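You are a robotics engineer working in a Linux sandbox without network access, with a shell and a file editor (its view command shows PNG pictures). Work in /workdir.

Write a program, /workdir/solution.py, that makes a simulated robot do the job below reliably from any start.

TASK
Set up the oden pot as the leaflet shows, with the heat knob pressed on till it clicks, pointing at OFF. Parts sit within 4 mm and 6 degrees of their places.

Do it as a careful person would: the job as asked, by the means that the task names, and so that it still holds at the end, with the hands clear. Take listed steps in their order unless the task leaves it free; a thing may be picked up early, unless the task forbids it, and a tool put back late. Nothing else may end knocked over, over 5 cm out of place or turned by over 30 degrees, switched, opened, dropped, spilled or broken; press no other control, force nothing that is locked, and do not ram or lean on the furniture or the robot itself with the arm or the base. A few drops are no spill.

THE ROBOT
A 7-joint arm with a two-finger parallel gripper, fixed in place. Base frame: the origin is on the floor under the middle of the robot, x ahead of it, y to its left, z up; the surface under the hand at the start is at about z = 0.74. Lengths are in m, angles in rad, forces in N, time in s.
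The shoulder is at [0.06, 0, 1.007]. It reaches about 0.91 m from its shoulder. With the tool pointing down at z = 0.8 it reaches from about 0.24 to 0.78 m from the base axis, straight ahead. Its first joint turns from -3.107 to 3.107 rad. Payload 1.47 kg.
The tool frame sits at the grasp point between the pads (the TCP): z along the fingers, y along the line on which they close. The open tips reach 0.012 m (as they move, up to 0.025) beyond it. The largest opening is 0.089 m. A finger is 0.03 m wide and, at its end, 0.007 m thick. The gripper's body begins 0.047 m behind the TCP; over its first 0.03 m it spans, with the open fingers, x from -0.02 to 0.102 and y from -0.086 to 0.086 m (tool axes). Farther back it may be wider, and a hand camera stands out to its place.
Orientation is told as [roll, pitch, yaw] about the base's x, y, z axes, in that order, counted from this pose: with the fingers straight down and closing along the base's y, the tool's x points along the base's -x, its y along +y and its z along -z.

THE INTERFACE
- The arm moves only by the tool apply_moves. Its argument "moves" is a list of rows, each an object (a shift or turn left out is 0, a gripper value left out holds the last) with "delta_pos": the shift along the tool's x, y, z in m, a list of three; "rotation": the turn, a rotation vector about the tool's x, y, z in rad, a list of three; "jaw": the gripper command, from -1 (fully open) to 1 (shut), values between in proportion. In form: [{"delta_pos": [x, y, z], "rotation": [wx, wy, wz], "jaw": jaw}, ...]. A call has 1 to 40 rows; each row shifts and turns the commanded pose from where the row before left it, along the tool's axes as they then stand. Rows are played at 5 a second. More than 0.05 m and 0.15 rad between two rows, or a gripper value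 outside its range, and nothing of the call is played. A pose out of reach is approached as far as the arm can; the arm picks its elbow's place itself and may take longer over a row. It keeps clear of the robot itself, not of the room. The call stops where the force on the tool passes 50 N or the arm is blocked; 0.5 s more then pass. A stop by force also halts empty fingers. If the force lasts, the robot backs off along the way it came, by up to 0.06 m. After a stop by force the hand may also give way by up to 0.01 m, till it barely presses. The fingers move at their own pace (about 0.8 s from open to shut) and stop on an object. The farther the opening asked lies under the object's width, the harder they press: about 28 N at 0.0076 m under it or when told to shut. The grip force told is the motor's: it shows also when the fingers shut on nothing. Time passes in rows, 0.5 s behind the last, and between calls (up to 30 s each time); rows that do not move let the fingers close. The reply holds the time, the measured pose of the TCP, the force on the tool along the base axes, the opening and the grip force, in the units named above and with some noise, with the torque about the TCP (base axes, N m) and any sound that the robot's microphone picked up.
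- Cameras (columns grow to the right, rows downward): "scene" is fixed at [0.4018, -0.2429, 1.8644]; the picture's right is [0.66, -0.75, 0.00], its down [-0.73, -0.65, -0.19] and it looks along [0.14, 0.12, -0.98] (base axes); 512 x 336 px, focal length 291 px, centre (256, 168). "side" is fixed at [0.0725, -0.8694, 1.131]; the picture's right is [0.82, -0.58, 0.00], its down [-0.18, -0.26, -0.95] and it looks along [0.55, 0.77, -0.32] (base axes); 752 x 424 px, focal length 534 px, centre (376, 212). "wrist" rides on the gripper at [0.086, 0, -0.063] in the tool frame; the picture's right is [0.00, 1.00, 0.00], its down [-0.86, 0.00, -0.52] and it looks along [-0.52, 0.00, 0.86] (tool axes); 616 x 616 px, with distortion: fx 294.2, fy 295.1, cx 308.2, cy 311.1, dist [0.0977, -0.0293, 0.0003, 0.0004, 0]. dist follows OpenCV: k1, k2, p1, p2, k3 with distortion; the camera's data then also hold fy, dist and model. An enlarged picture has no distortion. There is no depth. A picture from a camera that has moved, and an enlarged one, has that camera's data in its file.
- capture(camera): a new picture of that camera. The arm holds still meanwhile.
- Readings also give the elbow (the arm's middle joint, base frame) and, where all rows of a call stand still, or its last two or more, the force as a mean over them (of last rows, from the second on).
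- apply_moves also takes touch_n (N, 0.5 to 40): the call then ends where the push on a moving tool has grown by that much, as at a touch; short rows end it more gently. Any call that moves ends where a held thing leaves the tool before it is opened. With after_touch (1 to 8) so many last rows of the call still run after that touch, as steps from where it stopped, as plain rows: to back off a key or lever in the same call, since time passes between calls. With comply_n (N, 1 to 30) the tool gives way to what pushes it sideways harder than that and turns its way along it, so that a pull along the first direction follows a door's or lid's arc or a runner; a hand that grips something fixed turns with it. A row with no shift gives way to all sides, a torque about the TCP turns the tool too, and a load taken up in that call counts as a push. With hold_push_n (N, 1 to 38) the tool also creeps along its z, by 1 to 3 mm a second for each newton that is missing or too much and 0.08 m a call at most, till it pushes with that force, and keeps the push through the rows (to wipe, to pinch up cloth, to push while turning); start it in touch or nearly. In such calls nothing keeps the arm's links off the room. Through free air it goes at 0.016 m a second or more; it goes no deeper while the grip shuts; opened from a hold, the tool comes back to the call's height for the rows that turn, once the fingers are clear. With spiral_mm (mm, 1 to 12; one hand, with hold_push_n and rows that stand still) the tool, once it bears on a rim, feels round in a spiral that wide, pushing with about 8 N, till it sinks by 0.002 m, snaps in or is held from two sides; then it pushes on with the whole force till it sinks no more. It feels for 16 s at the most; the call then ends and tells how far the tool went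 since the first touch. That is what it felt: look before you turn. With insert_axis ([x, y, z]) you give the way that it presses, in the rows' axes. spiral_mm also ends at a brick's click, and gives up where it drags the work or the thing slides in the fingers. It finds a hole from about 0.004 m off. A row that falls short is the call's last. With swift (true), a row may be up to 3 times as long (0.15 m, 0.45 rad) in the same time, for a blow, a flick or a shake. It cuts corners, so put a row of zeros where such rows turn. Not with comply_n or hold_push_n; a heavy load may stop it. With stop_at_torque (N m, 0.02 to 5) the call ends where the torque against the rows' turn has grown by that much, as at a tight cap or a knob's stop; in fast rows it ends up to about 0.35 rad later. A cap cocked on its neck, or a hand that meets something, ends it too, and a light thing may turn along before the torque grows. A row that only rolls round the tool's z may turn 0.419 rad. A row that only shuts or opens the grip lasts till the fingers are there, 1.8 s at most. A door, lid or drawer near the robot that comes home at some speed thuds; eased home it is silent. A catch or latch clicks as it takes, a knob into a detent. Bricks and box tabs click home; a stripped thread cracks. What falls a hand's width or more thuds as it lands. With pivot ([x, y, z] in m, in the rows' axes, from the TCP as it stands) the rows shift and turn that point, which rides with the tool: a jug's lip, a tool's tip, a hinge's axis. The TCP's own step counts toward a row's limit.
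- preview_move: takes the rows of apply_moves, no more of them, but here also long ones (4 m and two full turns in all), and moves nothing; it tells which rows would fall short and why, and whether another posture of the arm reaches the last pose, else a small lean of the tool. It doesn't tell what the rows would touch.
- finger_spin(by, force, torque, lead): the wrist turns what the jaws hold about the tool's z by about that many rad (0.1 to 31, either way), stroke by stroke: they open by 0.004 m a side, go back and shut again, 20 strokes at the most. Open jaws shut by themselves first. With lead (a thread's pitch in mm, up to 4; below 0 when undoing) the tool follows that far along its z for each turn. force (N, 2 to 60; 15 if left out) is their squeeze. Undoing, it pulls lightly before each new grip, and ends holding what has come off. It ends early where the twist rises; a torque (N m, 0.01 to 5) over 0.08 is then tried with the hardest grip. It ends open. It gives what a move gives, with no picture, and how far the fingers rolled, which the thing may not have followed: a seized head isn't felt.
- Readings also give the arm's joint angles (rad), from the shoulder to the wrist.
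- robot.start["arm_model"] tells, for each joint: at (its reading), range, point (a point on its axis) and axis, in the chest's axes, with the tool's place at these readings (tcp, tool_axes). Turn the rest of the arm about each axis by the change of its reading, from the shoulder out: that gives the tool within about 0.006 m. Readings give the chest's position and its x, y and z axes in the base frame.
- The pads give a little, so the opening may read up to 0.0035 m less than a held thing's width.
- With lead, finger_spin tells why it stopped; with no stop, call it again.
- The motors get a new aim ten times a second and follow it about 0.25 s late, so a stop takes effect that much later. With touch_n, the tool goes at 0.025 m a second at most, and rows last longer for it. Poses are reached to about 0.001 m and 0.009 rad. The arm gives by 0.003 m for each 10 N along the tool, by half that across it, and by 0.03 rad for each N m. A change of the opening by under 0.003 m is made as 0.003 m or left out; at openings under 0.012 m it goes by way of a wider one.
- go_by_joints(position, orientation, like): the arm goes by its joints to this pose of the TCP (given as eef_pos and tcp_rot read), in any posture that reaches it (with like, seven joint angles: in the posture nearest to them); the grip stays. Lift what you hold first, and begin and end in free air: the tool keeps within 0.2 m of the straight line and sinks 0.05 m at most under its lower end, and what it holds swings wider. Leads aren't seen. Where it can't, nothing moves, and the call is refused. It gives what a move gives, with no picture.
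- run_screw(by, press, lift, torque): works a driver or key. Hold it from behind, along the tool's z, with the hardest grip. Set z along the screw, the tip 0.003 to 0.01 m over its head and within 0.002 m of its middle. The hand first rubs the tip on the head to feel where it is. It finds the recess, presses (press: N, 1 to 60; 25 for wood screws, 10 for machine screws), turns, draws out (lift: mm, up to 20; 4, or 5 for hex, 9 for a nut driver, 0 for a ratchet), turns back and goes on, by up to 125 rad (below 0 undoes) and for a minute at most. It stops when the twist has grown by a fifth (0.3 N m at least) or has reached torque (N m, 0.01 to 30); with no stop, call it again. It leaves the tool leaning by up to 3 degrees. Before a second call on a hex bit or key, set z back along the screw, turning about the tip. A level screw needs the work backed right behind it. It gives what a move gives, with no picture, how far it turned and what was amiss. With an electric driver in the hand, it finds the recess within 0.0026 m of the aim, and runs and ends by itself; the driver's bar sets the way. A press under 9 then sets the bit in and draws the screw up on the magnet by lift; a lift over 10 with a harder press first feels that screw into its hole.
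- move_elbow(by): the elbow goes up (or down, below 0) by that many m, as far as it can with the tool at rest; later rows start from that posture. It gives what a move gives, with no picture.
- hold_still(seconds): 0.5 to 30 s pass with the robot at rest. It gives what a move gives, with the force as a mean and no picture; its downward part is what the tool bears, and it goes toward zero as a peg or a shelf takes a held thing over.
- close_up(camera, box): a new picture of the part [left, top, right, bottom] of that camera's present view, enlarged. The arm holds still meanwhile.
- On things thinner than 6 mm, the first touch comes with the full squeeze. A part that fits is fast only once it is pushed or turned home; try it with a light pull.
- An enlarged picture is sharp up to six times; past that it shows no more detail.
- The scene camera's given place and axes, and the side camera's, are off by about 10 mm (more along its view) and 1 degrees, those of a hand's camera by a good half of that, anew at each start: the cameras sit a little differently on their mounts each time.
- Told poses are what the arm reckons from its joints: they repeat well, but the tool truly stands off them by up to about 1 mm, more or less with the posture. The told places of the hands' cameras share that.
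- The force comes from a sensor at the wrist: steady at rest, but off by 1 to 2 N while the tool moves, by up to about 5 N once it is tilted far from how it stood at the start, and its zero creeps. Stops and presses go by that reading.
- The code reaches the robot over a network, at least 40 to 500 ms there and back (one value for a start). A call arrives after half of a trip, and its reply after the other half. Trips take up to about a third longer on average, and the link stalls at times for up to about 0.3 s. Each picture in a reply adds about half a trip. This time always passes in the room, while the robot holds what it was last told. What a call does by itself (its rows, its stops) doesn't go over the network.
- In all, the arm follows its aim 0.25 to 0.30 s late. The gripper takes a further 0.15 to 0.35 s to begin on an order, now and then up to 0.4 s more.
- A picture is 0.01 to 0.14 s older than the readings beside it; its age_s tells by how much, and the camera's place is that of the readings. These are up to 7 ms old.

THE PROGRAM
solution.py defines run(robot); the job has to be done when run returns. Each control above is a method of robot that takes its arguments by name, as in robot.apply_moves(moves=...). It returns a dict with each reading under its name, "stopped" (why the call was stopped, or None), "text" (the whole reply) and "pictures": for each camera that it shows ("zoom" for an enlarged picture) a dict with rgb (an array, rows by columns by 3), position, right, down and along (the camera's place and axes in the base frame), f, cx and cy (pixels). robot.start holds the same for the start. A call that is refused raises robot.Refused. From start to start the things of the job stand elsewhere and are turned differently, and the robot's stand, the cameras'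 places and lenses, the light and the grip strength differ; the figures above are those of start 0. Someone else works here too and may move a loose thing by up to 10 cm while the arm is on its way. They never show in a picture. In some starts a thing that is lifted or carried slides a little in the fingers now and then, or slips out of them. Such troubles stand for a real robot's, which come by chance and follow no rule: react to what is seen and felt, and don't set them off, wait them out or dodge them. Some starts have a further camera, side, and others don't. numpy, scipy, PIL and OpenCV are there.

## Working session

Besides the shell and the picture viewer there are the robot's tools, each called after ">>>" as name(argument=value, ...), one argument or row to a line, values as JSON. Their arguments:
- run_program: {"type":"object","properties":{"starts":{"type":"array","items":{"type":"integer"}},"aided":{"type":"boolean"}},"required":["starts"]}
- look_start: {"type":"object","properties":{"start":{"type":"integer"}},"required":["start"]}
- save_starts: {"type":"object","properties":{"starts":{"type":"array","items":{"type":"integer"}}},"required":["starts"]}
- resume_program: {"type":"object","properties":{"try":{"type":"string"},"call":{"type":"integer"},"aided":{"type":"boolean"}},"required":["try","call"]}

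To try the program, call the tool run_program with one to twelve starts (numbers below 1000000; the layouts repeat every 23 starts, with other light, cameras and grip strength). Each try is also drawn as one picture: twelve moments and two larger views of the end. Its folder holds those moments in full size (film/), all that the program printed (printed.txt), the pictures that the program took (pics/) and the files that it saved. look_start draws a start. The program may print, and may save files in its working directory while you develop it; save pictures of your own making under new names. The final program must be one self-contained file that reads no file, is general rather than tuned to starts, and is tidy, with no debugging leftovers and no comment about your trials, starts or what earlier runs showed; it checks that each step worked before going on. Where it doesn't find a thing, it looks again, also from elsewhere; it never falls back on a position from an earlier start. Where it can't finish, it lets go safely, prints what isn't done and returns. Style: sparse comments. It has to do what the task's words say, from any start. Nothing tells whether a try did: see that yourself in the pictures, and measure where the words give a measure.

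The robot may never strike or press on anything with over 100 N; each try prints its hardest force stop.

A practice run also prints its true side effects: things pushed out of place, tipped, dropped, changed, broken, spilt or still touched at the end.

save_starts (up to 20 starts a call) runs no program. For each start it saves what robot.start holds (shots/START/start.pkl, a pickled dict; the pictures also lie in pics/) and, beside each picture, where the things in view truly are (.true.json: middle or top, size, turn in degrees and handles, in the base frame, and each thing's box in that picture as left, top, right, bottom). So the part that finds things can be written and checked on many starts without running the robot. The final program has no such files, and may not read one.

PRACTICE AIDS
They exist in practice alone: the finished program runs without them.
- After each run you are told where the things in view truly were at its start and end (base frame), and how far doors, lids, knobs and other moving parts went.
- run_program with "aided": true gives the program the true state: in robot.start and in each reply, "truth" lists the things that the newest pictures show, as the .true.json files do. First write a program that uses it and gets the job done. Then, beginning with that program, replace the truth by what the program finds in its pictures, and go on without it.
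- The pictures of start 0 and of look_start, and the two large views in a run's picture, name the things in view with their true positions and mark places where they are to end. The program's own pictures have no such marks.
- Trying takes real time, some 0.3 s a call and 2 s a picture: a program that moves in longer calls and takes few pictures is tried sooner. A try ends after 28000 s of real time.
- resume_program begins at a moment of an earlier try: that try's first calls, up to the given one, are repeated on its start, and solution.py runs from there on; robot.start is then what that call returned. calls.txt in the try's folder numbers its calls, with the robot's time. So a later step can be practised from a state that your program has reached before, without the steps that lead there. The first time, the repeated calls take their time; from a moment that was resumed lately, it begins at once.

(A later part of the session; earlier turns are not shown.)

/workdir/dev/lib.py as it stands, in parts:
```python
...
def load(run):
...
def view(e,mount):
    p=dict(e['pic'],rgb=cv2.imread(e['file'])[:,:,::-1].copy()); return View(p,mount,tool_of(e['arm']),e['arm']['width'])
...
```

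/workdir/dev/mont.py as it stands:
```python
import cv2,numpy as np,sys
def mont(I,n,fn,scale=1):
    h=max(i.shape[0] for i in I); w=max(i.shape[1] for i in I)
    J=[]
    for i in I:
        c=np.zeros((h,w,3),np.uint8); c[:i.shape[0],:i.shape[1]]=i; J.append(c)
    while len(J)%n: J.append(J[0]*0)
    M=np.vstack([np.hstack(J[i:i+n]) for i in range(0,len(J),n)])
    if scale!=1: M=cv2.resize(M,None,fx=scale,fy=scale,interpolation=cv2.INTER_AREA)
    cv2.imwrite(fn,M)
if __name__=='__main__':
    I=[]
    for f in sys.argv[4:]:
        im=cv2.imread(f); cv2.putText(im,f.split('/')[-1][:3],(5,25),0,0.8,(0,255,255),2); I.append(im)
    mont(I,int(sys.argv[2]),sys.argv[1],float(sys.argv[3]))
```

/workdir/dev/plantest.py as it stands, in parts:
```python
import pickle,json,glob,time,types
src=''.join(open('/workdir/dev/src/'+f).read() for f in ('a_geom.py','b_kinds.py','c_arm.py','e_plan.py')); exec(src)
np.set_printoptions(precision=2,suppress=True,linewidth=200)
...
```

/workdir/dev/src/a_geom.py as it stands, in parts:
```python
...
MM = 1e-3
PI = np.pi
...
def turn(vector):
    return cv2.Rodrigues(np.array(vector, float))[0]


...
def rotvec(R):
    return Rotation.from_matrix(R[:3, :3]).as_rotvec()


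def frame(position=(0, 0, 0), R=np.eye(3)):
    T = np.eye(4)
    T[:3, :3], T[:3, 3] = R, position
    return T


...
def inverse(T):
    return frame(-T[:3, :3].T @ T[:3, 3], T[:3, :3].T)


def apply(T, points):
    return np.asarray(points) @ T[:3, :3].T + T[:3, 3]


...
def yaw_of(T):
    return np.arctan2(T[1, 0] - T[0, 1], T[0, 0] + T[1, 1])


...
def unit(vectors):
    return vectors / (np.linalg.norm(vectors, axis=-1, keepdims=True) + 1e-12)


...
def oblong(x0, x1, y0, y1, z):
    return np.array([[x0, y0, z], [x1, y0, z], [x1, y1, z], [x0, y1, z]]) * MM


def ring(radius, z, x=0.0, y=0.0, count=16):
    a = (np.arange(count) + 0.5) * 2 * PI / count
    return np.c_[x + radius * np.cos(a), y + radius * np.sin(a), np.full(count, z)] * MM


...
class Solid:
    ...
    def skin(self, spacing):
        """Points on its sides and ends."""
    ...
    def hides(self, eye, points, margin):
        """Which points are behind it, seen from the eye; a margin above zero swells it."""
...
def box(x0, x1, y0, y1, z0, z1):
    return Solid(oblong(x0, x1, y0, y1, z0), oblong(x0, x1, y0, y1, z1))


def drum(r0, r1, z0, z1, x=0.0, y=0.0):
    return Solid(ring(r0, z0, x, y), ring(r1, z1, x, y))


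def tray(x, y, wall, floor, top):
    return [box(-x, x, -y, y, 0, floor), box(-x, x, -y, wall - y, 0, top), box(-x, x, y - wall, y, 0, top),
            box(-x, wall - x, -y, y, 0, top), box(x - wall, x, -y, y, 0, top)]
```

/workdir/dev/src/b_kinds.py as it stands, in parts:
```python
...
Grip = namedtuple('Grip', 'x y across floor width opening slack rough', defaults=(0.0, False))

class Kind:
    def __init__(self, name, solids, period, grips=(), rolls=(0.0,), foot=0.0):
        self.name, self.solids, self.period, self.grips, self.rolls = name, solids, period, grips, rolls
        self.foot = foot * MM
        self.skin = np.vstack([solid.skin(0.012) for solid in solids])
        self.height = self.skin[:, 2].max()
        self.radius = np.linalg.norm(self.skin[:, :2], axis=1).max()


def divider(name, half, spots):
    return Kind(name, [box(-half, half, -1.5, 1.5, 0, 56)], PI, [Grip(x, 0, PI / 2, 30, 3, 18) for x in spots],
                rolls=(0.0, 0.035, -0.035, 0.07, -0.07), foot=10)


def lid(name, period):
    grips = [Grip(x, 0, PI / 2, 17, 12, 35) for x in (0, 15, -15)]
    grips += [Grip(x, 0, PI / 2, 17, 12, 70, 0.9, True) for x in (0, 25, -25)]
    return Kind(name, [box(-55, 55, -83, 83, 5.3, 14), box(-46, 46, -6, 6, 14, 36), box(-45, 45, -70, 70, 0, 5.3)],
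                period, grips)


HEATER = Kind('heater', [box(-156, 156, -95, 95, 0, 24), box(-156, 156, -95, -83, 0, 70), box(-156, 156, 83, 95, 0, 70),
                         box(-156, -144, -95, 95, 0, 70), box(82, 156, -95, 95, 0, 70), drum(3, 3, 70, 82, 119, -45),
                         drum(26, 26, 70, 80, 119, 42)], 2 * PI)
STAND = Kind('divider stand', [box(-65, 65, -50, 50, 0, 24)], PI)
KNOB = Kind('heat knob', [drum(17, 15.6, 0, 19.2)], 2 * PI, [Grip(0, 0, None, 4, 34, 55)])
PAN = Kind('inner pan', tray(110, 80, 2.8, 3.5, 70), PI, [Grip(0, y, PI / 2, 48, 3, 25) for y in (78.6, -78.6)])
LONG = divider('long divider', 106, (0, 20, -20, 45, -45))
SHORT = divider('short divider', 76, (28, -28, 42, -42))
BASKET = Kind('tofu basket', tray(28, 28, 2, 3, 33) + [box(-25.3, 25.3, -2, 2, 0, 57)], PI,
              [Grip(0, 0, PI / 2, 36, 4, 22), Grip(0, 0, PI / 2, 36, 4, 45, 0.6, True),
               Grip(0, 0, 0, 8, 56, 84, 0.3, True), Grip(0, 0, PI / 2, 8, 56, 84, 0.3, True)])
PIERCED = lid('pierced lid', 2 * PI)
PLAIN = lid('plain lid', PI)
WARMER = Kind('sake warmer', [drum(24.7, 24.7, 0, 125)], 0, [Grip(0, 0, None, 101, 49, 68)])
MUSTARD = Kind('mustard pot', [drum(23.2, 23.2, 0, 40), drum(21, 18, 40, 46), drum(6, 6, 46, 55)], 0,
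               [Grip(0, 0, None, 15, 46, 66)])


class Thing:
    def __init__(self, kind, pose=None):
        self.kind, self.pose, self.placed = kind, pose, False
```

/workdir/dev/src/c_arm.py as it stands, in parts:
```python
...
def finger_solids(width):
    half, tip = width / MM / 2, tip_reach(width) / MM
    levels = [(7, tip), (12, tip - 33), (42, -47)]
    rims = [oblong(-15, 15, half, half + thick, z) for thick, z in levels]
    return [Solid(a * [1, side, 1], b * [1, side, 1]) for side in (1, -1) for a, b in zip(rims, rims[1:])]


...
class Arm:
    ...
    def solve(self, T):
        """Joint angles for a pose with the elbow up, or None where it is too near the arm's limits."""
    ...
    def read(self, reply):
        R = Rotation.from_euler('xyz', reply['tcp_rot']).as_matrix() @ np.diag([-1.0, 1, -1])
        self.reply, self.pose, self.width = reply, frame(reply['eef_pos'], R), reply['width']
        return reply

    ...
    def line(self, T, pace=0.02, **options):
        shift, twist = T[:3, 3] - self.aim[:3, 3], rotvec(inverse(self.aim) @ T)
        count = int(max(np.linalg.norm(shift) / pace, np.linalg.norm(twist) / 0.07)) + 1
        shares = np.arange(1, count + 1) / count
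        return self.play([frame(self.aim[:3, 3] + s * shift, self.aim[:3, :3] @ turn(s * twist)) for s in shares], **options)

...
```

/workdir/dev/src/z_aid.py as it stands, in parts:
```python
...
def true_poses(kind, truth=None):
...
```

View /workdir/pics/a.png

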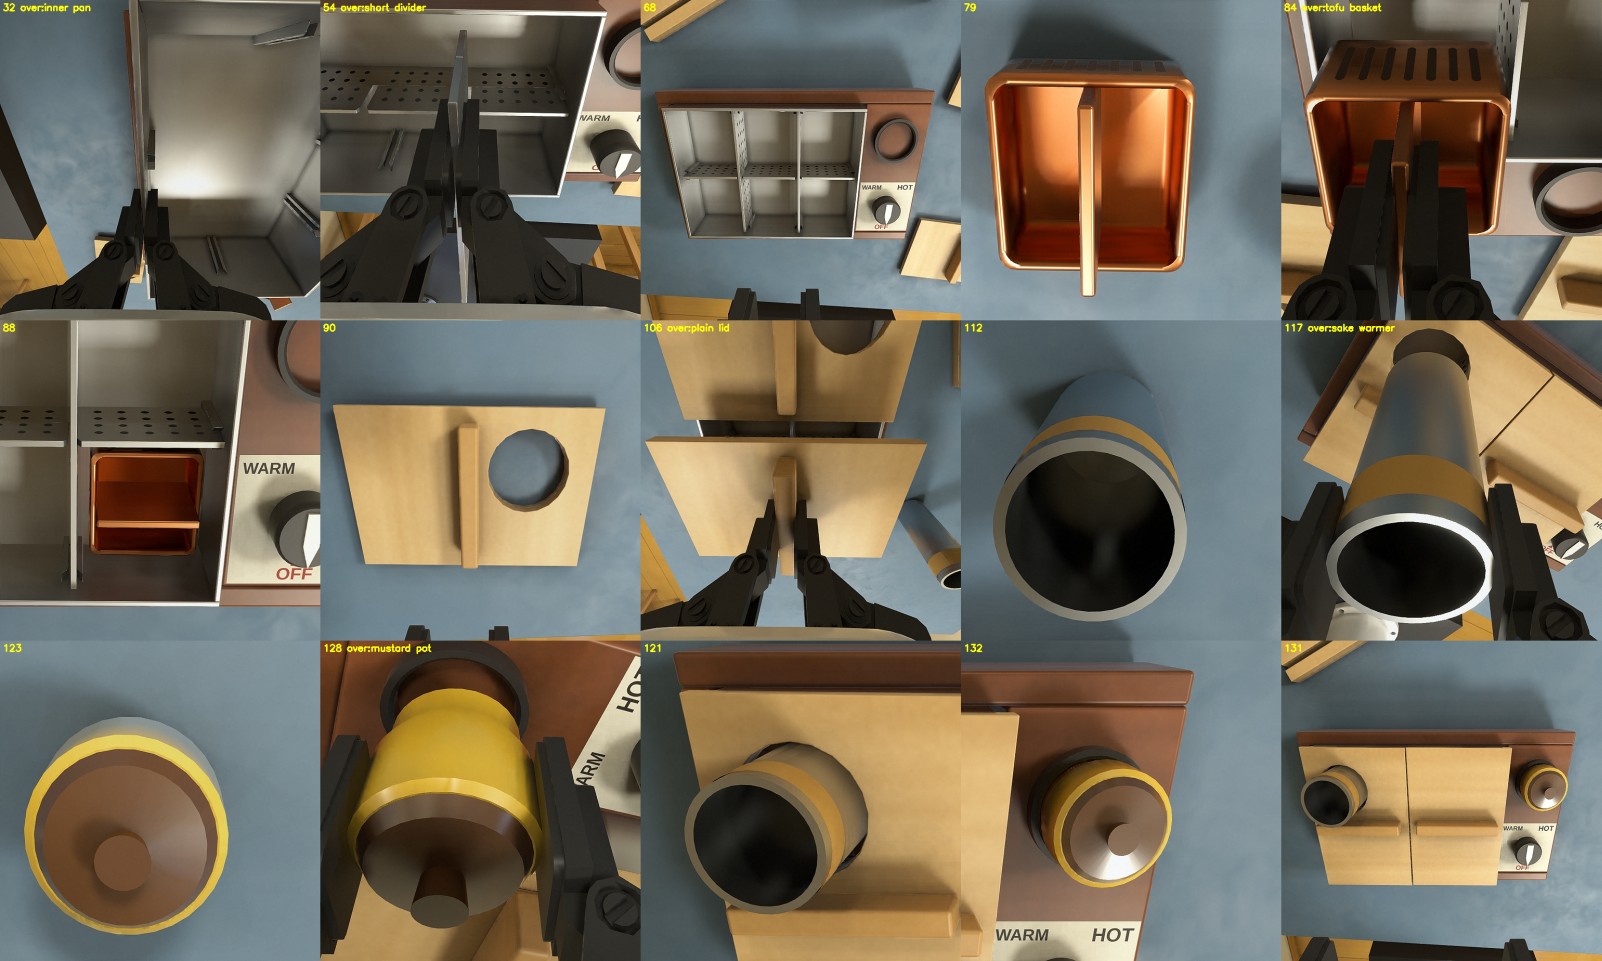

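```bash
cd /workdir/dev/src
python - <<'E'
s=open('a_geom.py').read()
s+='''# An edge point is a row: place, direction, the normals of its two faces, and 1 if it only shows as a contour.

UP = np.array([0, 0, 1.0])


def stroke(a, b, first, second, spacing=5.0, contour=0):
    a, b = np.array(a, float), np.array(b, float)
    count = max(2, int(np.linalg.norm(b - a) / spacing))
    points = a + (b - a) * np.linspace(0, 1, count + 2)[1:-1, None]
    return np.c_[points * MM, np.tile(np.r_[unit(b - a), first, second, contour], (count, 1))]


def outline(corners, normal, spacing=5.0):
    return np.vstack([stroke(a, b, normal, normal, spacing) for a, b in zip(corners, np.roll(corners, -1, 0))])


def brim(x0, x1, y0, y1, z, up=1, out=1, spacing=5.0):
    """The four edges between a level face and the walls that face out or in."""
    corners = oblong(x0, x1, y0, y1, z) / MM
    return np.vstack([stroke(a, b, up * UP, out * unit(np.cross(b - a, UP)), spacing)
                      for a, b in zip(corners, np.roll(corners, -1, 0))])


def posts(x, y, z0, z1, spacing=5.0):
    return np.vstack([stroke((i * x, j * y, z0), (i * x, j * y, z1), (i, 0, 0), (0, j, 0), spacing)
                      for i, j in product((1, -1), repeat=2)])


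def circle(radius, z, first=(0, 1), second=(0, 1), x=0.0, y=0.0, count=36):
    """The faces' normals are given as outward and upward parts."""
    out = ring(1 / MM, 0, count=count)
    return np.c_[ring(radius, z, x, y, count), np.cross(UP, out), first[0] * out + first[1] * UP,
                 second[0] * out + second[1] * UP, np.zeros(count)]


def flank(r0, r1, z0, z1, spacing=5.0):
    out = ring(1 / MM, 0, count=32)
    normals = np.roll(out, 1, 0) + out + 2 * (r0 - r1) / (z1 - z0) * UP
    return np.vstack([stroke(r0 * o + z0 * UP, r1 * o + z1 * UP, a, b, spacing, 1)
                      for o, a, b in zip(out, normals, np.roll(normals, -1, 0))])


def facing(edges, eyes):
    """Which edge points are turned to each eye."""
    first, second = [eyes @ n.T > (n * edges[:, :3]).sum(1) for n in (edges[:, 6:9], edges[:, 9:12])]
    return np.where(edges[:, 12] > 0, first != second, first | second)


'''
open('a_geom.py','w').write(s)
E
cat > d_view.py <<'E'
# ---------------------------------------------------------------- pictures

CAMERA = frame((0.0862, 0, -0.0637), np.array([[0, 1, 0], [-0.8556, 0, -0.5177], [-0.5177, 0, 0.8556]]).T)
BINS = 8


def nudge(step):
    return frame(step[:3], turn(step[3:]))


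class View:
    """A picture of the hand camera. The mount correction is shared by all views and changes in place."""

    def __init__(self, picture, mount, tool, width):
        self.mount, self.tool, self.width = mount, tool, width
        axes = np.array([picture['right'], picture['down'], picture['along']]).T
        self.told = frame(picture['position'], Rotation.from_matrix(axes).as_matrix())
        self.lens = np.array([[picture['f'], 0, picture['cx'] - 0.5],
                              [0, picture.get('fy', picture['f']), picture['cy'] - 0.5], [0, 0, 1]])
        self.rgb = np.ascontiguousarray(picture['rgb'])
        if picture.get('dist') is not None:
            bent, self.lens = self.lens, self.lens @ np.diag([1.06, 1.06, 1])
            maps = cv2.initUndistortRectifyMap(bent, np.array(picture['dist'], float), None, self.lens,
                                               self.rgb.shape[1::-1], cv2.CV_32FC1)
            self.rgb = cv2.remap(self.rgb, *maps, cv2.INTER_CUBIC, borderMode=cv2.BORDER_REPLICATE)
        self.size = np.array(self.rgb.shape[1::-1])
        self.image = cv2.GaussianBlur(np.sqrt(self.rgb.astype(np.float32) + 8), (0, 0), 0.8)

    def camera(self):
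        return self.told @ nudge(self.mount)

    def matrix(self):
        return self.lens @ inverse(self.camera())[:3]

    def project(self, points):
        matrix = self.matrix()
        pixels = points @ matrix[:, :3].T + matrix[:, 3]
        return pixels[..., :2] / np.maximum(pixels[..., 2:], 0.01)

    def shown(self, kind, pose, others):
        """The edge points of a thing that nothing hides in this picture."""
        eye = self.camera()[:3, 3]
        edges = kind.edges[facing(kind.edges, apply(inverse(pose), eye))]
        pixels = self.project(apply(pose, edges[:, :3]))
        edges = edges[((pixels > 6) & (pixels < self.size - 6)).all(1)]
        covers = [(pose, kind.solids, -0.001), (self.tool, finger_solids(self.width), 0.001)]
        for place, solids, margin in covers + [(other.pose, other.kind.solids, 0.0005) for other in others]:
            there, points = apply(inverse(place), eye), apply(inverse(place) @ pose, edges[:, :3])
            edges = edges[~np.any([solid.hides(there, points, margin) for solid in solids], axis=0)]
        return edges

    def trace(self, edges, pose, span):
        """Seeks each edge across its course. Gives the planes of sight through the finds, and their contrast."""
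        points = apply(pose, edges[:, :3])
        pixels = self.project(points)
        course = unit(self.project(points + 1e-4 * edges[:, 3:6] @ pose[:3, :3].T) - pixels)
        across = course[:, ::-1] * [1, -1]
        reach = np.clip(span * self.lens[0, 0] / apply(inverse(self.camera()), points)[:, 2], 1.5, 24)[:, None]
        steps = np.arange(-np.ceil(reach.max()) - 2, np.ceil(reach.max()) + 2.1, 0.5)
        grid = (pixels[:, None, None] + steps[:, None, None] * across[:, None, None]
                + np.arange(-2, 3)[:, None] * course[:, None, None]).astype(np.float32).reshape(len(points), -1, 2)
        profile = cv2.remap(self.image, grid[..., 0], grid[..., 1], cv2.INTER_LINEAR, borderMode=cv2.BORDER_REPLICATE)
        profile = profile.reshape(len(points), -1, 5, 3).mean(2)
        slope = np.linalg.norm(profile[:, 2:] - profile[:, :-2], axis=2)
        left, middle, right, steps = slope[:, :-2], slope[:, 1:-1], slope[:, 2:], steps[2:-2]
        merit = ((middle >= left) & (middle > right)) * middle / (middle + 1) * np.exp(-(steps / reach) ** 2) * (abs(steps) <= reach)
        best = np.arange(len(points)), merit.argmax(1)
        offset = steps[best[1]] + 0.25 * (left - right)[best] / np.minimum((left - 2 * middle + right)[best], -1e-6)
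        lines = np.c_[across, -(across * pixels).sum(1) - offset]
        return unit(lines @ self.lens), middle[best] * (merit[best] > 0)


Sight = namedtuple('Sight', 'view points planes contrast')


def sights_of(kind, pose, views, others, span):
    shown = [(view, view.shown(kind, pose, others)) for view in views]
    return [Sight(view, edges[:, :3], *view.trace(edges, pose, span)) for view, edges in shown if len(edges) > 5]


def misses(sight, pose):
    """How far the model's points lie from the edges found, and how far they may."""
    local = apply(inverse(sight.view.camera()) @ pose, sight.points)
    return (local * sight.planes).sum(1), 0.0002 + 0.5 * local[:, 2] / sight.view.lens[0, 0], local


def adjust(pose, sights, prior, freedom, span, mount_freedom=None):
    """Moves a pose onto the edges found. freedom is a frame and the six spreads of the prior in it."""
    axes, spreads = freedom
    for _ in range(5):
        away = inverse(axes) @ pose @ inverse(prior) @ axes
        weights = 1 / np.r_[spreads, np.full(6, 1e-9) if mount_freedom is None else mount_freedom] ** 2
        normal = np.diag(weights)
        pull = -weights * np.r_[away[:3, 3], rotvec(away), sights[0].view.mount * (mount_freedom is not None)]
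        for sight in sights:
            miss, noise, local = misses(sight, pose)
            to_axes = inverse(axes) @ sight.view.camera()
            planes = sight.planes @ to_axes[:3, :3].T
            slopes = np.c_[planes, np.cross(apply(to_axes, local), planes), -sight.planes, np.cross(sight.planes, local)]
            trust = np.clip(sight.contrast / 0.5 - 0.3, 0, 1) / (1 + (miss / (0.6 * noise + 0.2 * span)) ** 2) ** 2
            trust *= min(1, 40 / len(miss)) / noise ** 2
            normal += slopes.T @ (trust[:, None] * slopes)
            pull -= slopes.T @ (trust * miss)
        step = np.linalg.solve(normal, pull)
        pose = axes @ nudge(step[:6]) @ inverse(axes) @ pose
        if mount_freedom is not None:
            sights[0].view.mount += step[6:]
    return pose


def fit(kind, pose, views, others, freedom, prior=None, spans=(0.003, 0.002, 0.0012, 0.0008), mount_freedom=None):
    """The pose that best matches the edges, and the share of the visible edges that it explains."""
    prior = pose if prior is None else prior
    for span in spans:
        sights = sights_of(kind, pose, views, others, span)
        if not sights:
            return pose, 0.0
        pose = adjust(pose, sights, prior, freedom, span, mount_freedom)
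    hits = [(abs(miss) < 1.5 * noise) & (sight.contrast > 0.3) for sight in sights for miss, noise, _ in [misses(sight, pose)]]
    return pose, np.concatenate(hits).sum() / (sum(map(len, hits)) + 10)


E
python - <<'E'
s=open('b_kinds.py').read()
i=s.index('class Kind:'); j=s.index('class Thing:')
s=s[:i]+'''class Kind:
    def __init__(self, name, solids, edges, period, grips=(), rolls=(0.0,), foot=0.0):
        self.name, self.solids, self.period, self.grips, self.rolls = name, solids, period, grips, rolls
        self.edges, self.foot = np.vstack(edges), foot * MM
        self.groups = np.concatenate([np.full(len(e), i) for i, e in enumerate(edges)])  # DEV
        self.skin = np.vstack([solid.skin(0.012) for solid in solids])
        self.height = self.skin[:, 2].max()
        self.radius = np.linalg.norm(self.skin[:, :2], axis=1).max()


def divider(name, half, spots):
    edges = [brim(-half, half, -1.5, 1.5, 56), brim(-half, half, -1.5, 1.5, 0, up=-1), posts(half, 1.5, 0, 56)]
    return Kind(name, [box(-half, half, -1.5, 1.5, 0, 56)], edges, PI, [Grip(x, 0, PI / 2, 30, 3, 18) for x in spots],
                rolls=(0.0, 0.035, -0.035, 0.07, -0.07), foot=10)


def lid(name, period, hole=()):
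    grips = [Grip(x, 0, PI / 2, 17, 12, 35) for x in (0, 15, -15)]
    grips += [Grip(x, 0, PI / 2, 17, 12, 70, 0.9, True) for x in (0, 25, -25)]
    edges = [brim(-55, 55, -83, 83, 14), brim(-55, 55, -83, 83, 5.3, up=-1), brim(-45.5, 45.5, -5.5, 5.5, 35.5), *hole]
    return Kind(name, [box(-55, 55, -83, 83, 5.3, 14), box(-46, 46, -6, 6, 14, 36), box(-45, 45, -70, 70, 0, 5.3)],
                edges, period, grips)


HEATER = Kind('heater',
              [box(-156, 156, -95, 95, 0, 24), box(-156, 156, -95, -83, 0, 70), box(-156, 156, 83, 95, 0, 70),
               box(-156, -144, -95, 95, 0, 70), box(82, 156, -95, 95, 0, 70), drum(3, 3, 70, 82, 119, -45),
               drum(25, 25, 70, 80, 119, 42)],
              [outline(oblong(84.2, 154.2, -80, -10, 70.3) / MM, UP, 3), circle(66, 24.7, x=-31, count=80), circle(19.8, 24.7, x=-31),
               brim(-155, 155, -94.4, 94.4, 70, spacing=8), circle(25, 80, x=119, y=42)], 2 * PI)
STAND = Kind('divider stand', [box(-65, 65, -50, 50, 0, 24)],
             [brim(-65, 65, -50, 50, 24), brim(-65, 65, -50, 50, 0, up=-1), posts(65, 50, 0, 24)], PI)
KNOB = Kind('heat knob', [drum(17, 15.6, 0, 19.2)],
            [circle(15.6, 19.2, (1, 0.3)), circle(17, 0, (1, 0), (0, -1)), flank(17, 17, 0, 11, 3),
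             outline([(4.25, 13.2, 20), (4.25, -4, 20), (0, -16.8, 20), (-4.25, -4, 20), (-4.25, 13.2, 20)], UP, 1.5)],
            2 * PI, [Grip(0, 0, None, 4, 34, 55)])
PAN = Kind('inner pan', tray(110, 80, 2.8, 3.5, 70),
           [brim(-110, 110, -80, 80, 70), brim(-107.2, 107.2, -77.2, 77.2, 70, out=-1), posts(110, 80, 0, 70, 8),
            brim(-110, 110, -80, 80, 0, up=-1, spacing=12), brim(-107.2, 107.2, -77.2, 77.2, 3.5, up=0, out=-1, spacing=12)],
           PI, [Grip(0, y, PI / 2, 48, 3, 25) for y in (78.6, -78.6)])
LONG = divider('long divider', 106, (0, 20, -20, 45, -45))
SHORT = divider('short divider', 76, (28, -28, 42, -42))
BASKET = Kind('tofu basket', tray(28, 28, 2, 3, 33) + [box(-25.3, 25.3, -2, 2, 0, 57)],
              [brim(-28, 28, -28, 28, 33, spacing=3), brim(-25.3, 25.3, -2, 2, 57, spacing=3), brim(-27, 27, -27, 27, 0, up=-1),
               posts(27, 27, 0, 32), posts(25.3, 2, 35, 57)], PI,
              [Grip(0, 0, PI / 2, 36, 4, 22), Grip(0, 0, PI / 2, 36, 4, 45, 0.6, True),
               Grip(0, 0, 0, 8, 56, 84, 0.3, True), Grip(0, 0, PI / 2, 8, 56, 84, 0.3, True)])
PIERCED = lid('pierced lid', 2 * PI, [circle(27, 14, x=-16.3, y=39.3, count=60)])
PLAIN = lid('plain lid', PI)
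WARMER = Kind('sake warmer', [drum(24.7, 24.7, 0, 125)],
              [circle(24.5, 125, (1, 0)), circle(21.5, 125), circle(24.9, 118, (1, 0), (1, 0)), circle(24.9, 100, (1, 0), (1, 0)),
               circle(24.5, 0, (1, 0), (0, -1)), flank(24.5, 24.5, 0, 125, 8)], 0, [Grip(0, 0, None, 101, 49, 68)])
MUSTARD = Kind('mustard pot', [drum(19, 23.2, 0, 14), drum(23.2, 23.2, 14, 40), drum(21, 18, 40, 46), drum(5, 6, 46, 55)],
               [circle(6, 55, (1, 0), count=16), circle(18.1, 45.9, (1, 1)), circle(20.7, 42.3, (1, 1), (1, 1)),
                circle(23.2, 40, (1, 0), (1, 1)), circle(19, 0, (1, 0), (0, -1)), flank(23.2, 23.2, 16, 40)], 0,
               [Grip(0, 0, None, 15, 46, 66)])


'''+s[j:]
open('b_kinds.py','w').write(s)
E
cd ..; cat >> lib.py <<'E'
KINDS=[HEATER,STAND,KNOB,PAN,LONG,SHORT,BASKET,PIERCED,PLAIN,WARMER,MUSTARD]
def resting(pose,z=1e-5,tilt=1e-5): return pose,np.array([.02,.02,z,tilt,tilt,.3])
def draw(v,kind,pose,others=(),img=None,col=(0,255,0)):
    img=v.rgb[:,:,::-1].copy() if img is None else img
    for u in v.project(apply(pose,v.shown(kind,pose,others)[:,:3])): cv2.circle(img,(int(u[0]*16),int(u[1]*16)),18,col,-1,cv2.LINE_AA,4)
    return img
def rectify(v,T,x0,x1,z0,z1,res,y=0,ax=(0,2)):
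    a,b=np.meshgrid(np.arange(x0,x1,res)+res/2,np.arange(z1,z0,-res)-res/2); X=np.full(a.shape+(3,),float(y)); X[...,ax[0]]=a; X[...,ax[1]]=b
    u=v.project(apply(T,X*MM)).astype(np.float32); im=cv2.remap(v.rgb,u[...,0],u[...,1],cv2.INTER_LINEAR)[:,:,::-1].copy()
    for x in range(int(np.ceil(x0/10))*10,int(x1),10):
        cv2.line(im,(int((x-x0)/res),0),(int((x-x0)/res),6),(0,255,255),1); cv2.putText(im,str(x),(int((x-x0)/res)-8,16),0,.33,(0,255,255),1)
    for z in range(int(np.ceil(z0/10))*10,int(z1),10):
        cv2.line(im,(0,int((z1-z)/res)),(6,int((z1-z)/res)),(0,255,255),1); cv2.putText(im,str(z),(8,int((z1-z)/res)+4),0,.33,(0,255,255),1)
    return im
E
cat > t3.py <<'E'
from lib import *
np.set_printoptions(precision=2,suppress=True)
cals={}
for run in ['012_start0']+['013_start%d'%i for i in (1,2,3,4,5,7,8,11)]:
    P=load(run); mount=np.zeros(6); V=[view(e,mount) for e in P[3:15]]; H=true_poses(HEATER,P[3]['truth'])[0][0]; t0=time.time()
    T,q=fit(HEATER,H,V[::2],[],resting(H),spans=(.02,.015,.01,.007,.005,.003),mount_freedom=[.007]*3+[.012]*3)
    T,q=fit(HEATER,T,V[1::2],[],resting(H),spans=(.003,.002,.001,.001),mount_freedom=[.007]*3+[.012]*3)
    cals[run]=mount.copy(); e=inverse(H)@T
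    print(run,mount*1000,'q %.2f'%q,e[:3,3]/MM,'%.2f'%np.degrees(yaw_of(e)),'%.1fs'%(time.time()-t0))
    print('     per view',*[np.r_[(inverse(T)@a)[:3,3]/MM,np.degrees(yaw_of(inverse(T)@a))].round(1) for v in V[1::2] for a in [fit(HEATER,T,[v],[],resting(T,.01),spans=(.002,.001))[0]]])
pickle.dump(cals,open('cals.pkl','wb'))
E
python t3.py
```

```text
012_start0 [-0.78 -0.45 14.41  0.97  1.95  8.07] q 0.99 [-0.93  0.28  0.  ] -0.43 0.3s
     per view [-0.2  0.1  0.1  0. ] [ 0.1 -0.1  0.  -0. ] [0.1 0.  0.1 0. ] [ 0.1  0.  -0.2  0. ] [-0.2  0.1  0.7 -0. ] [ 0.1 -0.   0.3  0. ]
013_start1 [-4.65 -5.59 -7.77  4.75  7.32  9.96] q 0.98 [-0.86  1.21 -0.  ] -0.38 0.3s
     per view [ 0.1 -0.   0.6  0. ] [-0.2 -0.  -0.   0. ] [-0.1  0.   0.2  0. ] [-0.2  0.5  0.3  0. ] [ 0.1 -0.   0.5 -0. ] [ 0.1 -0.2  0.4 -0.1]
013_start2 [-3.94 -2.04 12.14 -2.8  11.7   2.97] q 0.95 [ 0.14 -0.07  0.  ] 0.40 0.3s
     per view [-0.1  0.   0.4  0. ] [ 0.1  0.2 -0.6 -0. ] [-0.2  0.2 -0.3 -0.1] [-0.1 -0.1 -0.1 -0.1] [ 0.   0.   1.  -0.1] [ 0.   0.3  0.8 -0. ]
013_start3 [ 8.71 -1.77 -6.4   6.47  0.71 -9.42] q 0.98 [ 0.46 -0.29 -0.  ] 0.47 0.3s
     per view [-0.  -0.3  0.3  0. ] [-0.1  0.2  0.2  0. ] [-0.1 -0.  -0.  -0. ] [-0.1 -0.  -0.3 -0. ] [-0.   0.   0.3  0. ] [-0.1 -0.2  0.7  0.1]
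013_start4 [-1.51 -2.5  -3.17 -7.35  0.78 -3.58] q 0.96 [-0.16  0.57 -0.  ] 0.12 0.3s
     per view [-0.2 -0.1 -0.  -0. ] [-0.   0.1  0.1 -0.1] [-0.1  0.  -0.  -0. ] [ 0.2  0.3  0.3 -0.1] [ 0.2 -0.1  0.8 -0. ] [-0.1 -0.2  0.4  0.1]
013_start5 [ -0.61   4.23  -2.41   3.83   6.1  -10.41] q 0.93 [ 1.4  -2.04  0.  ] -0.10 0.3s
     per view [-0.1 -0.1 -0.  -0. ] [-0.1  0.1 -0.1 -0.1] [ 0.   0.1 -0.  -0.2] [ 0.1 -0.  -0.2  0. ] [ 0.1 -0.1  1.1 -0. ] [ 0.  -0.1  0.4  0. ]
013_start7 [-1.71  1.08  7.85  7.42  2.14  5.16] q 0.98 [ 1.07 -1.93  0.  ] -0.01 0.3s
     per view [-0.1  0.1  0.4 -0. ] [ 0.2  0.1 -0.6 -0.1] [ 0.1  0.1 -0.3 -0.1] [-0.2 -0.1  0.2 -0. ] [-0.  -0.1  1.  -0. ] [-0.1  0.3  0.5  0.1]
013_start8 [  1.77   1.81   8.24   7.5    3.88 -10.07] q 0.99 [ 0.24 -0.5   0.  ] -0.48 0.3s
     per view [-0.1  0.1 -0.3 -0. ] [-0.1 -0.1  0.3 -0. ] [0.1 0.1 0.  0. ] [0.1 0.1 0.  0. ] [-0.1 -0.1  0.2  0. ] [-0.1  0.  -0.1  0. ]
013_start11 [ 1.29  4.58  6.48  6.47 -6.3  -1.73] q 0.97 [-0.02  1.26  0.  ] 0.08 0.3s
     per view [ 0.1 -0.   0.1 -0. ] [-0.3 -0.   0.3 -0. ] [-0.1 -0.   0.2  0. ] [0.1 0.1 0.1 0.1] [-0.1  0.3  0.5 -0.1] [ 0.2 -0.4  0.2 -0. ]
```

```bash
cd /workdir/dev && wc -l src/*.py *.py && cat src/a_geom.py src/b_kinds.py
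```

```text
  192 src/a_geom.py
   70 src/b_kinds.py
  141 src/c_arm.py
  122 src/d_view.py
   99 src/e_plan.py
  250 src/g_job.py
   38 src/y_truth.py
   31 src/z_aid.py
    9 src/zz_run.py
   33 base0.py
   67 base1.py
   37 lib.py
   87 m.py
   14 m2.py
   10 m3.py
   22 m4.py
   23 m_heater.py
   40 m_parts.py
   15 mont.py
   24 plantest.py
   15 t1.py
   11 t2.py
   11 t3.py
 1361 total
"""Sets up the oden pot in the leaflet's order, measuring everything with the hand camera."""
from collections import namedtuple
from itertools import product

import cv2
import numpy as np
from scipy.optimize import least_squares
from scipy.spatial import ConvexHull
from scipy.spatial.transform import Rotation

MM = 1e-3
PI = np.pi
TABLE = 0.74
SHOULDER = np.array([0.06, 0.0])
DOWN = np.diag([1.0, -1.0, -1.0])


class Trouble(Exception):
    """A step did not work out."""


# ---------------------------------------------------------------- geometry

def turn(vector):
    return cv2.Rodrigues(np.array(vector, float))[0]


def about_z(angle):
    return turn([0, 0, angle])


def rotvec(R):
    return Rotation.from_matrix(R[:3, :3]).as_rotvec()


def frame(position=(0, 0, 0), R=np.eye(3)):
    T = np.eye(4)
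    T[:3, :3], T[:3, 3] = R, position
    return T


def upright(x, y, z, yaw=0.0):
    return frame((x, y, z), about_z(yaw))


def inverse(T):
    return frame(-T[:3, :3].T @ T[:3, 3], T[:3, :3].T)


def apply(T, points):
    return np.asarray(points) @ T[:3, :3].T + T[:3, 3]


def shifted(T, x=0.0, y=0.0, z=0.0):
    return frame((x, y, z)) @ T


def yaw_of(T):
    return np.arctan2(T[1, 0] - T[0, 1], T[0, 0] + T[1, 1])


def tilt_of(T):
    return np.arccos(np.clip(T[2, 2], -1, 1))


def wrap(angle, period=2 * PI):
    return (angle + period / 2) % period - period / 2


def unit(vectors):
    return vectors / (np.linalg.norm(vectors, axis=-1, keepdims=True) + 1e-12)


def to_polar(T):
    """Radius, azimuth, height, lean (two values) and heading of a tool pose, seen from the shoulder."""
    x, y = T[:2, 3] - SHOULDER
    azimuth = np.arctan2(y, x)
    R = about_z(-azimuth) @ T[:3, :3]
    lean = unit(np.cross([0, 0, -1.0], R[:, 2])) * np.arccos(np.clip(-R[2, 2], -1, 1))
    flat = turn(-lean) @ R
    return np.array([np.hypot(x, y), azimuth, T[2, 3], lean[0], lean[1], np.arctan2(flat[1, 0], flat[0, 0])])


def from_polar(state):
    radius, azimuth, height, lean_x, lean_y, heading = state
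    x, y = SHOULDER + radius * np.array([np.cos(azimuth), np.sin(azimuth)])
    return frame((x, y, height), about_z(azimuth) @ turn([lean_x, lean_y, 0]) @ about_z(heading) @ DOWN)


def oblong(x0, x1, y0, y1, z):
    return np.array([[x0, y0, z], [x1, y0, z], [x1, y1, z], [x0, y1, z]]) * MM


def ring(radius, z, x=0.0, y=0.0, count=16):
    a = (np.arange(count) + 0.5) * 2 * PI / count
    return np.c_[x + radius * np.cos(a), y + radius * np.sin(a), np.full(count, z)] * MM


def along(a, b, spacing):
    return np.linspace(a, b, int(np.linalg.norm(b - a) / spacing) + 2)


class Solid:
    """A convex body between two outlines."""

    def __init__(self, first, second):
        self.first, self.second = first, second
        self.corners = np.vstack([first, second])
        self.planes = np.unique(ConvexHull(self.corners).equations.round(6), axis=0)

    def skin(self, spacing):
        """Points on its sides and ends."""
        rims = []
        for outline in (self.first, self.second):
            centre = outline.mean(0)
            for share in np.linspace(0, 1, int(np.abs(outline - centre).max() / spacing) + 2)[1:-1]:
                rims.append(centre + share * (outline - centre))
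        for share in np.linspace(0, 1, int(np.abs(self.second - self.first).max() / spacing) + 2):
            rims.append(self.first + share * (self.second - self.first))
        return np.vstack([along(a, b, spacing)[1:] for rim in rims for a, b in zip(rim, np.roll(rim, 1, 0))])

    def hides(self, eye, points, margin):
        """Which points are behind it, seen from the eye; a margin above zero swells it."""
        normals, offsets = self.planes[:, :3], self.planes[:, 3] - margin
        here, there = points @ normals.T + offsets, normals @ eye + offsets
        cross = here / np.where(here == there, 1e-12, here - there)
        enter = np.where(here > 0, np.where(there > 0, 2, cross), 0).max(1)
        leave = np.where((here <= 0) & (there > 0), cross, 1).min(1)
        return enter < leave


def box(x0, x1, y0, y1, z0, z1):
    return Solid(oblong(x0, x1, y0, y1, z0), oblong(x0, x1, y0, y1, z1))


def drum(r0, r1, z0, z1, x=0.0, y=0.0):
    return Solid(ring(r0, z0, x, y), ring(r1, z1, x, y))


def tray(x, y, wall, floor, top):
    return [box(-x, x, -y, y, 0, floor), box(-x, x, -y, wall - y, 0, top), box(-x, x, y - wall, y, 0, top),
            box(-x, wall - x, -y, y, 0, top), box(x - wall, x, -y, y, 0, top)]


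# An edge point is a row: place, direction, the normals of its two faces, and 1 if it only shows as a contour.

UP = np.array([0, 0, 1.0])


def stroke(a, b, first, second, spacing=5.0, contour=0):
    a, b = np.array(a, float), np.array(b, float)
    count = max(2, int(np.linalg.norm(b - a) / spacing))
    points = a + (b - a) * np.linspace(0, 1, count + 2)[1:-1, None]
    return np.c_[points * MM, np.tile(np.r_[unit(b - a), first, second, contour], (count, 1))]


def outline(corners, normal, spacing=5.0):
    return np.vstack([stroke(a, b, normal, normal, spacing) for a, b in zip(corners, np.roll(corners, -1, 0))])


def brim(x0, x1, y0, y1, z, up=1, out=1, spacing=5.0):
    """The four edges between a level face and the walls that face out or in."""
    corners = oblong(x0, x1, y0, y1, z) / MM
    return np.vstack([stroke(a, b, up * UP, out * unit(np.cross(b - a, UP)), spacing)
                      for a, b in zip(corners, np.roll(corners, -1, 0))])


def posts(x, y, z0, z1, spacing=5.0):
    return np.vstack([stroke((i * x, j * y, z0), (i * x, j * y, z1), (i, 0, 0), (0, j, 0), spacing)
                      for i, j in product((1, -1), repeat=2)])


def circle(radius, z, first=(0, 1), second=(0, 1), x=0.0, y=0.0, count=36):
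    """The faces' normals are given as outward and upward parts."""
    out = ring(1 / MM, 0, count=count)
    return np.c_[ring(radius, z, x, y, count), np.cross(UP, out), first[0] * out + first[1] * UP,
                 second[0] * out + second[1] * UP, np.zeros(count)]


def flank(r0, r1, z0, z1, spacing=5.0):
    out = ring(1 / MM, 0, count=32)
    normals = np.roll(out, 1, 0) + out + 2 * (r0 - r1) / (z1 - z0) * UP
    return np.vstack([stroke(r0 * o + z0 * UP, r1 * o + z1 * UP, a, b, spacing, 1)
                      for o, a, b in zip(out, normals, np.roll(normals, -1, 0))])


def facing(edges, eyes):
    """Which edge points are turned to each eye."""
    first, second = [eyes @ n.T > (n * edges[:, :3]).sum(1) for n in (edges[:, 6:9], edges[:, 9:12])]
    return np.where(edges[:, 12] > 0, first != second, first | second)


# ---------------------------------------------------------------- the things (mm, from the middle of their foot)

# across: the closing line's angle, None on round things; floor: lowest height for the fingertips;
# slack: how far the closing line may be off, so that the thing turns into line; rough: only for fetching.
Grip = namedtuple('Grip', 'x y across floor width opening slack rough', defaults=(0.0, False))


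class Kind:
    def __init__(self, name, solids, edges, period, grips=(), rolls=(0.0,), foot=0.0):
        self.name, self.solids, self.period, self.grips, self.rolls = name, solids, period, grips, rolls
        self.edges, self.foot = np.vstack(edges), foot * MM
        self.groups = np.concatenate([np.full(len(e), i) for i, e in enumerate(edges)])  # DEV
        self.skin = np.vstack([solid.skin(0.012) for solid in solids])
        self.height = self.skin[:, 2].max()
        self.radius = np.linalg.norm(self.skin[:, :2], axis=1).max()


def divider(name, half, spots):
    edges = [brim(-half, half, -1.5, 1.5, 56), brim(-half, half, -1.5, 1.5, 0, up=-1), posts(half, 1.5, 0, 56)]
    return Kind(name, [box(-half, half, -1.5, 1.5, 0, 56)], edges, PI, [Grip(x, 0, PI / 2, 30, 3, 18) for x in spots],
                rolls=(0.0, 0.035, -0.035, 0.07, -0.07), foot=10)


def lid(name, period, hole=()):
    grips = [Grip(x, 0, PI / 2, 17, 12, 35) for x in (0, 15, -15)]
    grips += [Grip(x, 0, PI / 2, 17, 12, 70, 0.9, True) for x in (0, 25, -25)]
    edges = [brim(-55, 55, -83, 83, 14), brim(-55, 55, -83, 83, 5.3, up=-1), brim(-45.5, 45.5, -5.5, 5.5, 35.5), *hole]
    return Kind(name, [box(-55, 55, -83, 83, 5.3, 14), box(-46, 46, -6, 6, 14, 36), box(-45, 45, -70, 70, 0, 5.3)],
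                edges, period, grips)


HEATER = Kind('heater',
              [box(-156, 156, -95, 95, 0, 24), box(-156, 156, -95, -83, 0, 70), box(-156, 156, 83, 95, 0, 70),
               box(-156, -144, -95, 95, 0, 70), box(82, 156, -95, 95, 0, 70), drum(3, 3, 70, 82, 119, -45),
               drum(25, 25, 70, 80, 119, 42)],
              [outline(oblong(84.2, 154.2, -80, -10, 70.3) / MM, UP, 3), circle(66, 24.7, x=-31, count=80), circle(19.8, 24.7, x=-31),
               brim(-155, 155, -94.4, 94.4, 70, spacing=8), circle(25, 80, x=119, y=42)], 2 * PI)
STAND = Kind('divider stand', [box(-65, 65, -50, 50, 0, 24)],
             [brim(-65, 65, -50, 50, 24), brim(-65, 65, -50, 50, 0, up=-1), posts(65, 50, 0, 24)], PI)
KNOB = Kind('heat knob', [drum(17, 15.6, 0, 19.2)],
            [circle(15.6, 19.2, (1, 0.3)), circle(17, 0, (1, 0), (0, -1)), flank(17, 17, 0, 11, 3),
             outline([(4.25, 13.2, 20), (4.25, -4, 20), (0, -16.8, 20), (-4.25, -4, 20), (-4.25, 13.2, 20)], UP, 1.5)],
            2 * PI, [Grip(0, 0, None, 4, 34, 55)])
PAN = Kind('inner pan', tray(110, 80, 2.8, 3.5, 70),
           [brim(-110, 110, -80, 80, 70), brim(-107.2, 107.2, -77.2, 77.2, 70, out=-1), posts(110, 80, 0, 70, 8),
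            brim(-110, 110, -80, 80, 0, up=-1, spacing=12), brim(-107.2, 107.2, -77.2, 77.2, 3.5, up=0, out=-1, spacing=12)],
           PI, [Grip(0, y, PI / 2, 48, 3, 25) for y in (78.6, -78.6)])
LONG = divider('long divider', 106, (0, 20, -20, 45, -45))
SHORT = divider('short divider', 76, (28, -28, 42, -42))
BASKET = Kind('tofu basket', tray(28, 28, 2, 3, 33) + [box(-25.3, 25.3, -2, 2, 0, 57)],
              [brim(-28, 28, -28, 28, 33, spacing=3), brim(-25.3, 25.3, -2, 2, 57, spacing=3), brim(-27, 27, -27, 27, 0, up=-1),
               posts(27, 27, 0, 32), posts(25.3, 2, 35, 57)], PI,
              [Grip(0, 0, PI / 2, 36, 4, 22), Grip(0, 0, PI / 2, 36, 4, 45, 0.6, True),
               Grip(0, 0, 0, 8, 56, 84, 0.3, True), Grip(0, 0, PI / 2, 8, 56, 84, 0.3, True)])
PIERCED = lid('pierced lid', 2 * PI, [circle(27, 14, x=-16.3, y=39.3, count=60)])
PLAIN = lid('plain lid', PI)
WARMER = Kind('sake warmer', [drum(24.7, 24.7, 0, 125)],
              [circle(24.5, 125, (1, 0)), circle(21.5, 125), circle(24.9, 118, (1, 0), (1, 0)), circle(24.9, 100, (1, 0), (1, 0)),
               circle(24.5, 0, (1, 0), (0, -1)), flank(24.5, 24.5, 0, 125, 8)], 0, [Grip(0, 0, None, 101, 49, 68)])
MUSTARD = Kind('mustard pot', [drum(19, 23.2, 0, 14), drum(23.2, 23.2, 14, 40), drum(21, 18, 40, 46), drum(5, 6, 46, 55)],
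               [circle(6, 55, (1, 0), count=16), circle(18.1, 45.9, (1, 1)), circle(20.7, 42.3, (1, 1), (1, 1)),
                circle(23.2, 40, (1, 0), (1, 1)), circle(19, 0, (1, 0), (0, -1)), flank(23.2, 23.2, 16, 40)], 0,
               [Grip(0, 0, None, 15, 46, 66)])


class Thing:
    def __init__(self, kind, pose=None):
        self.kind, self.pose, self.placed = kind, pose, False
```

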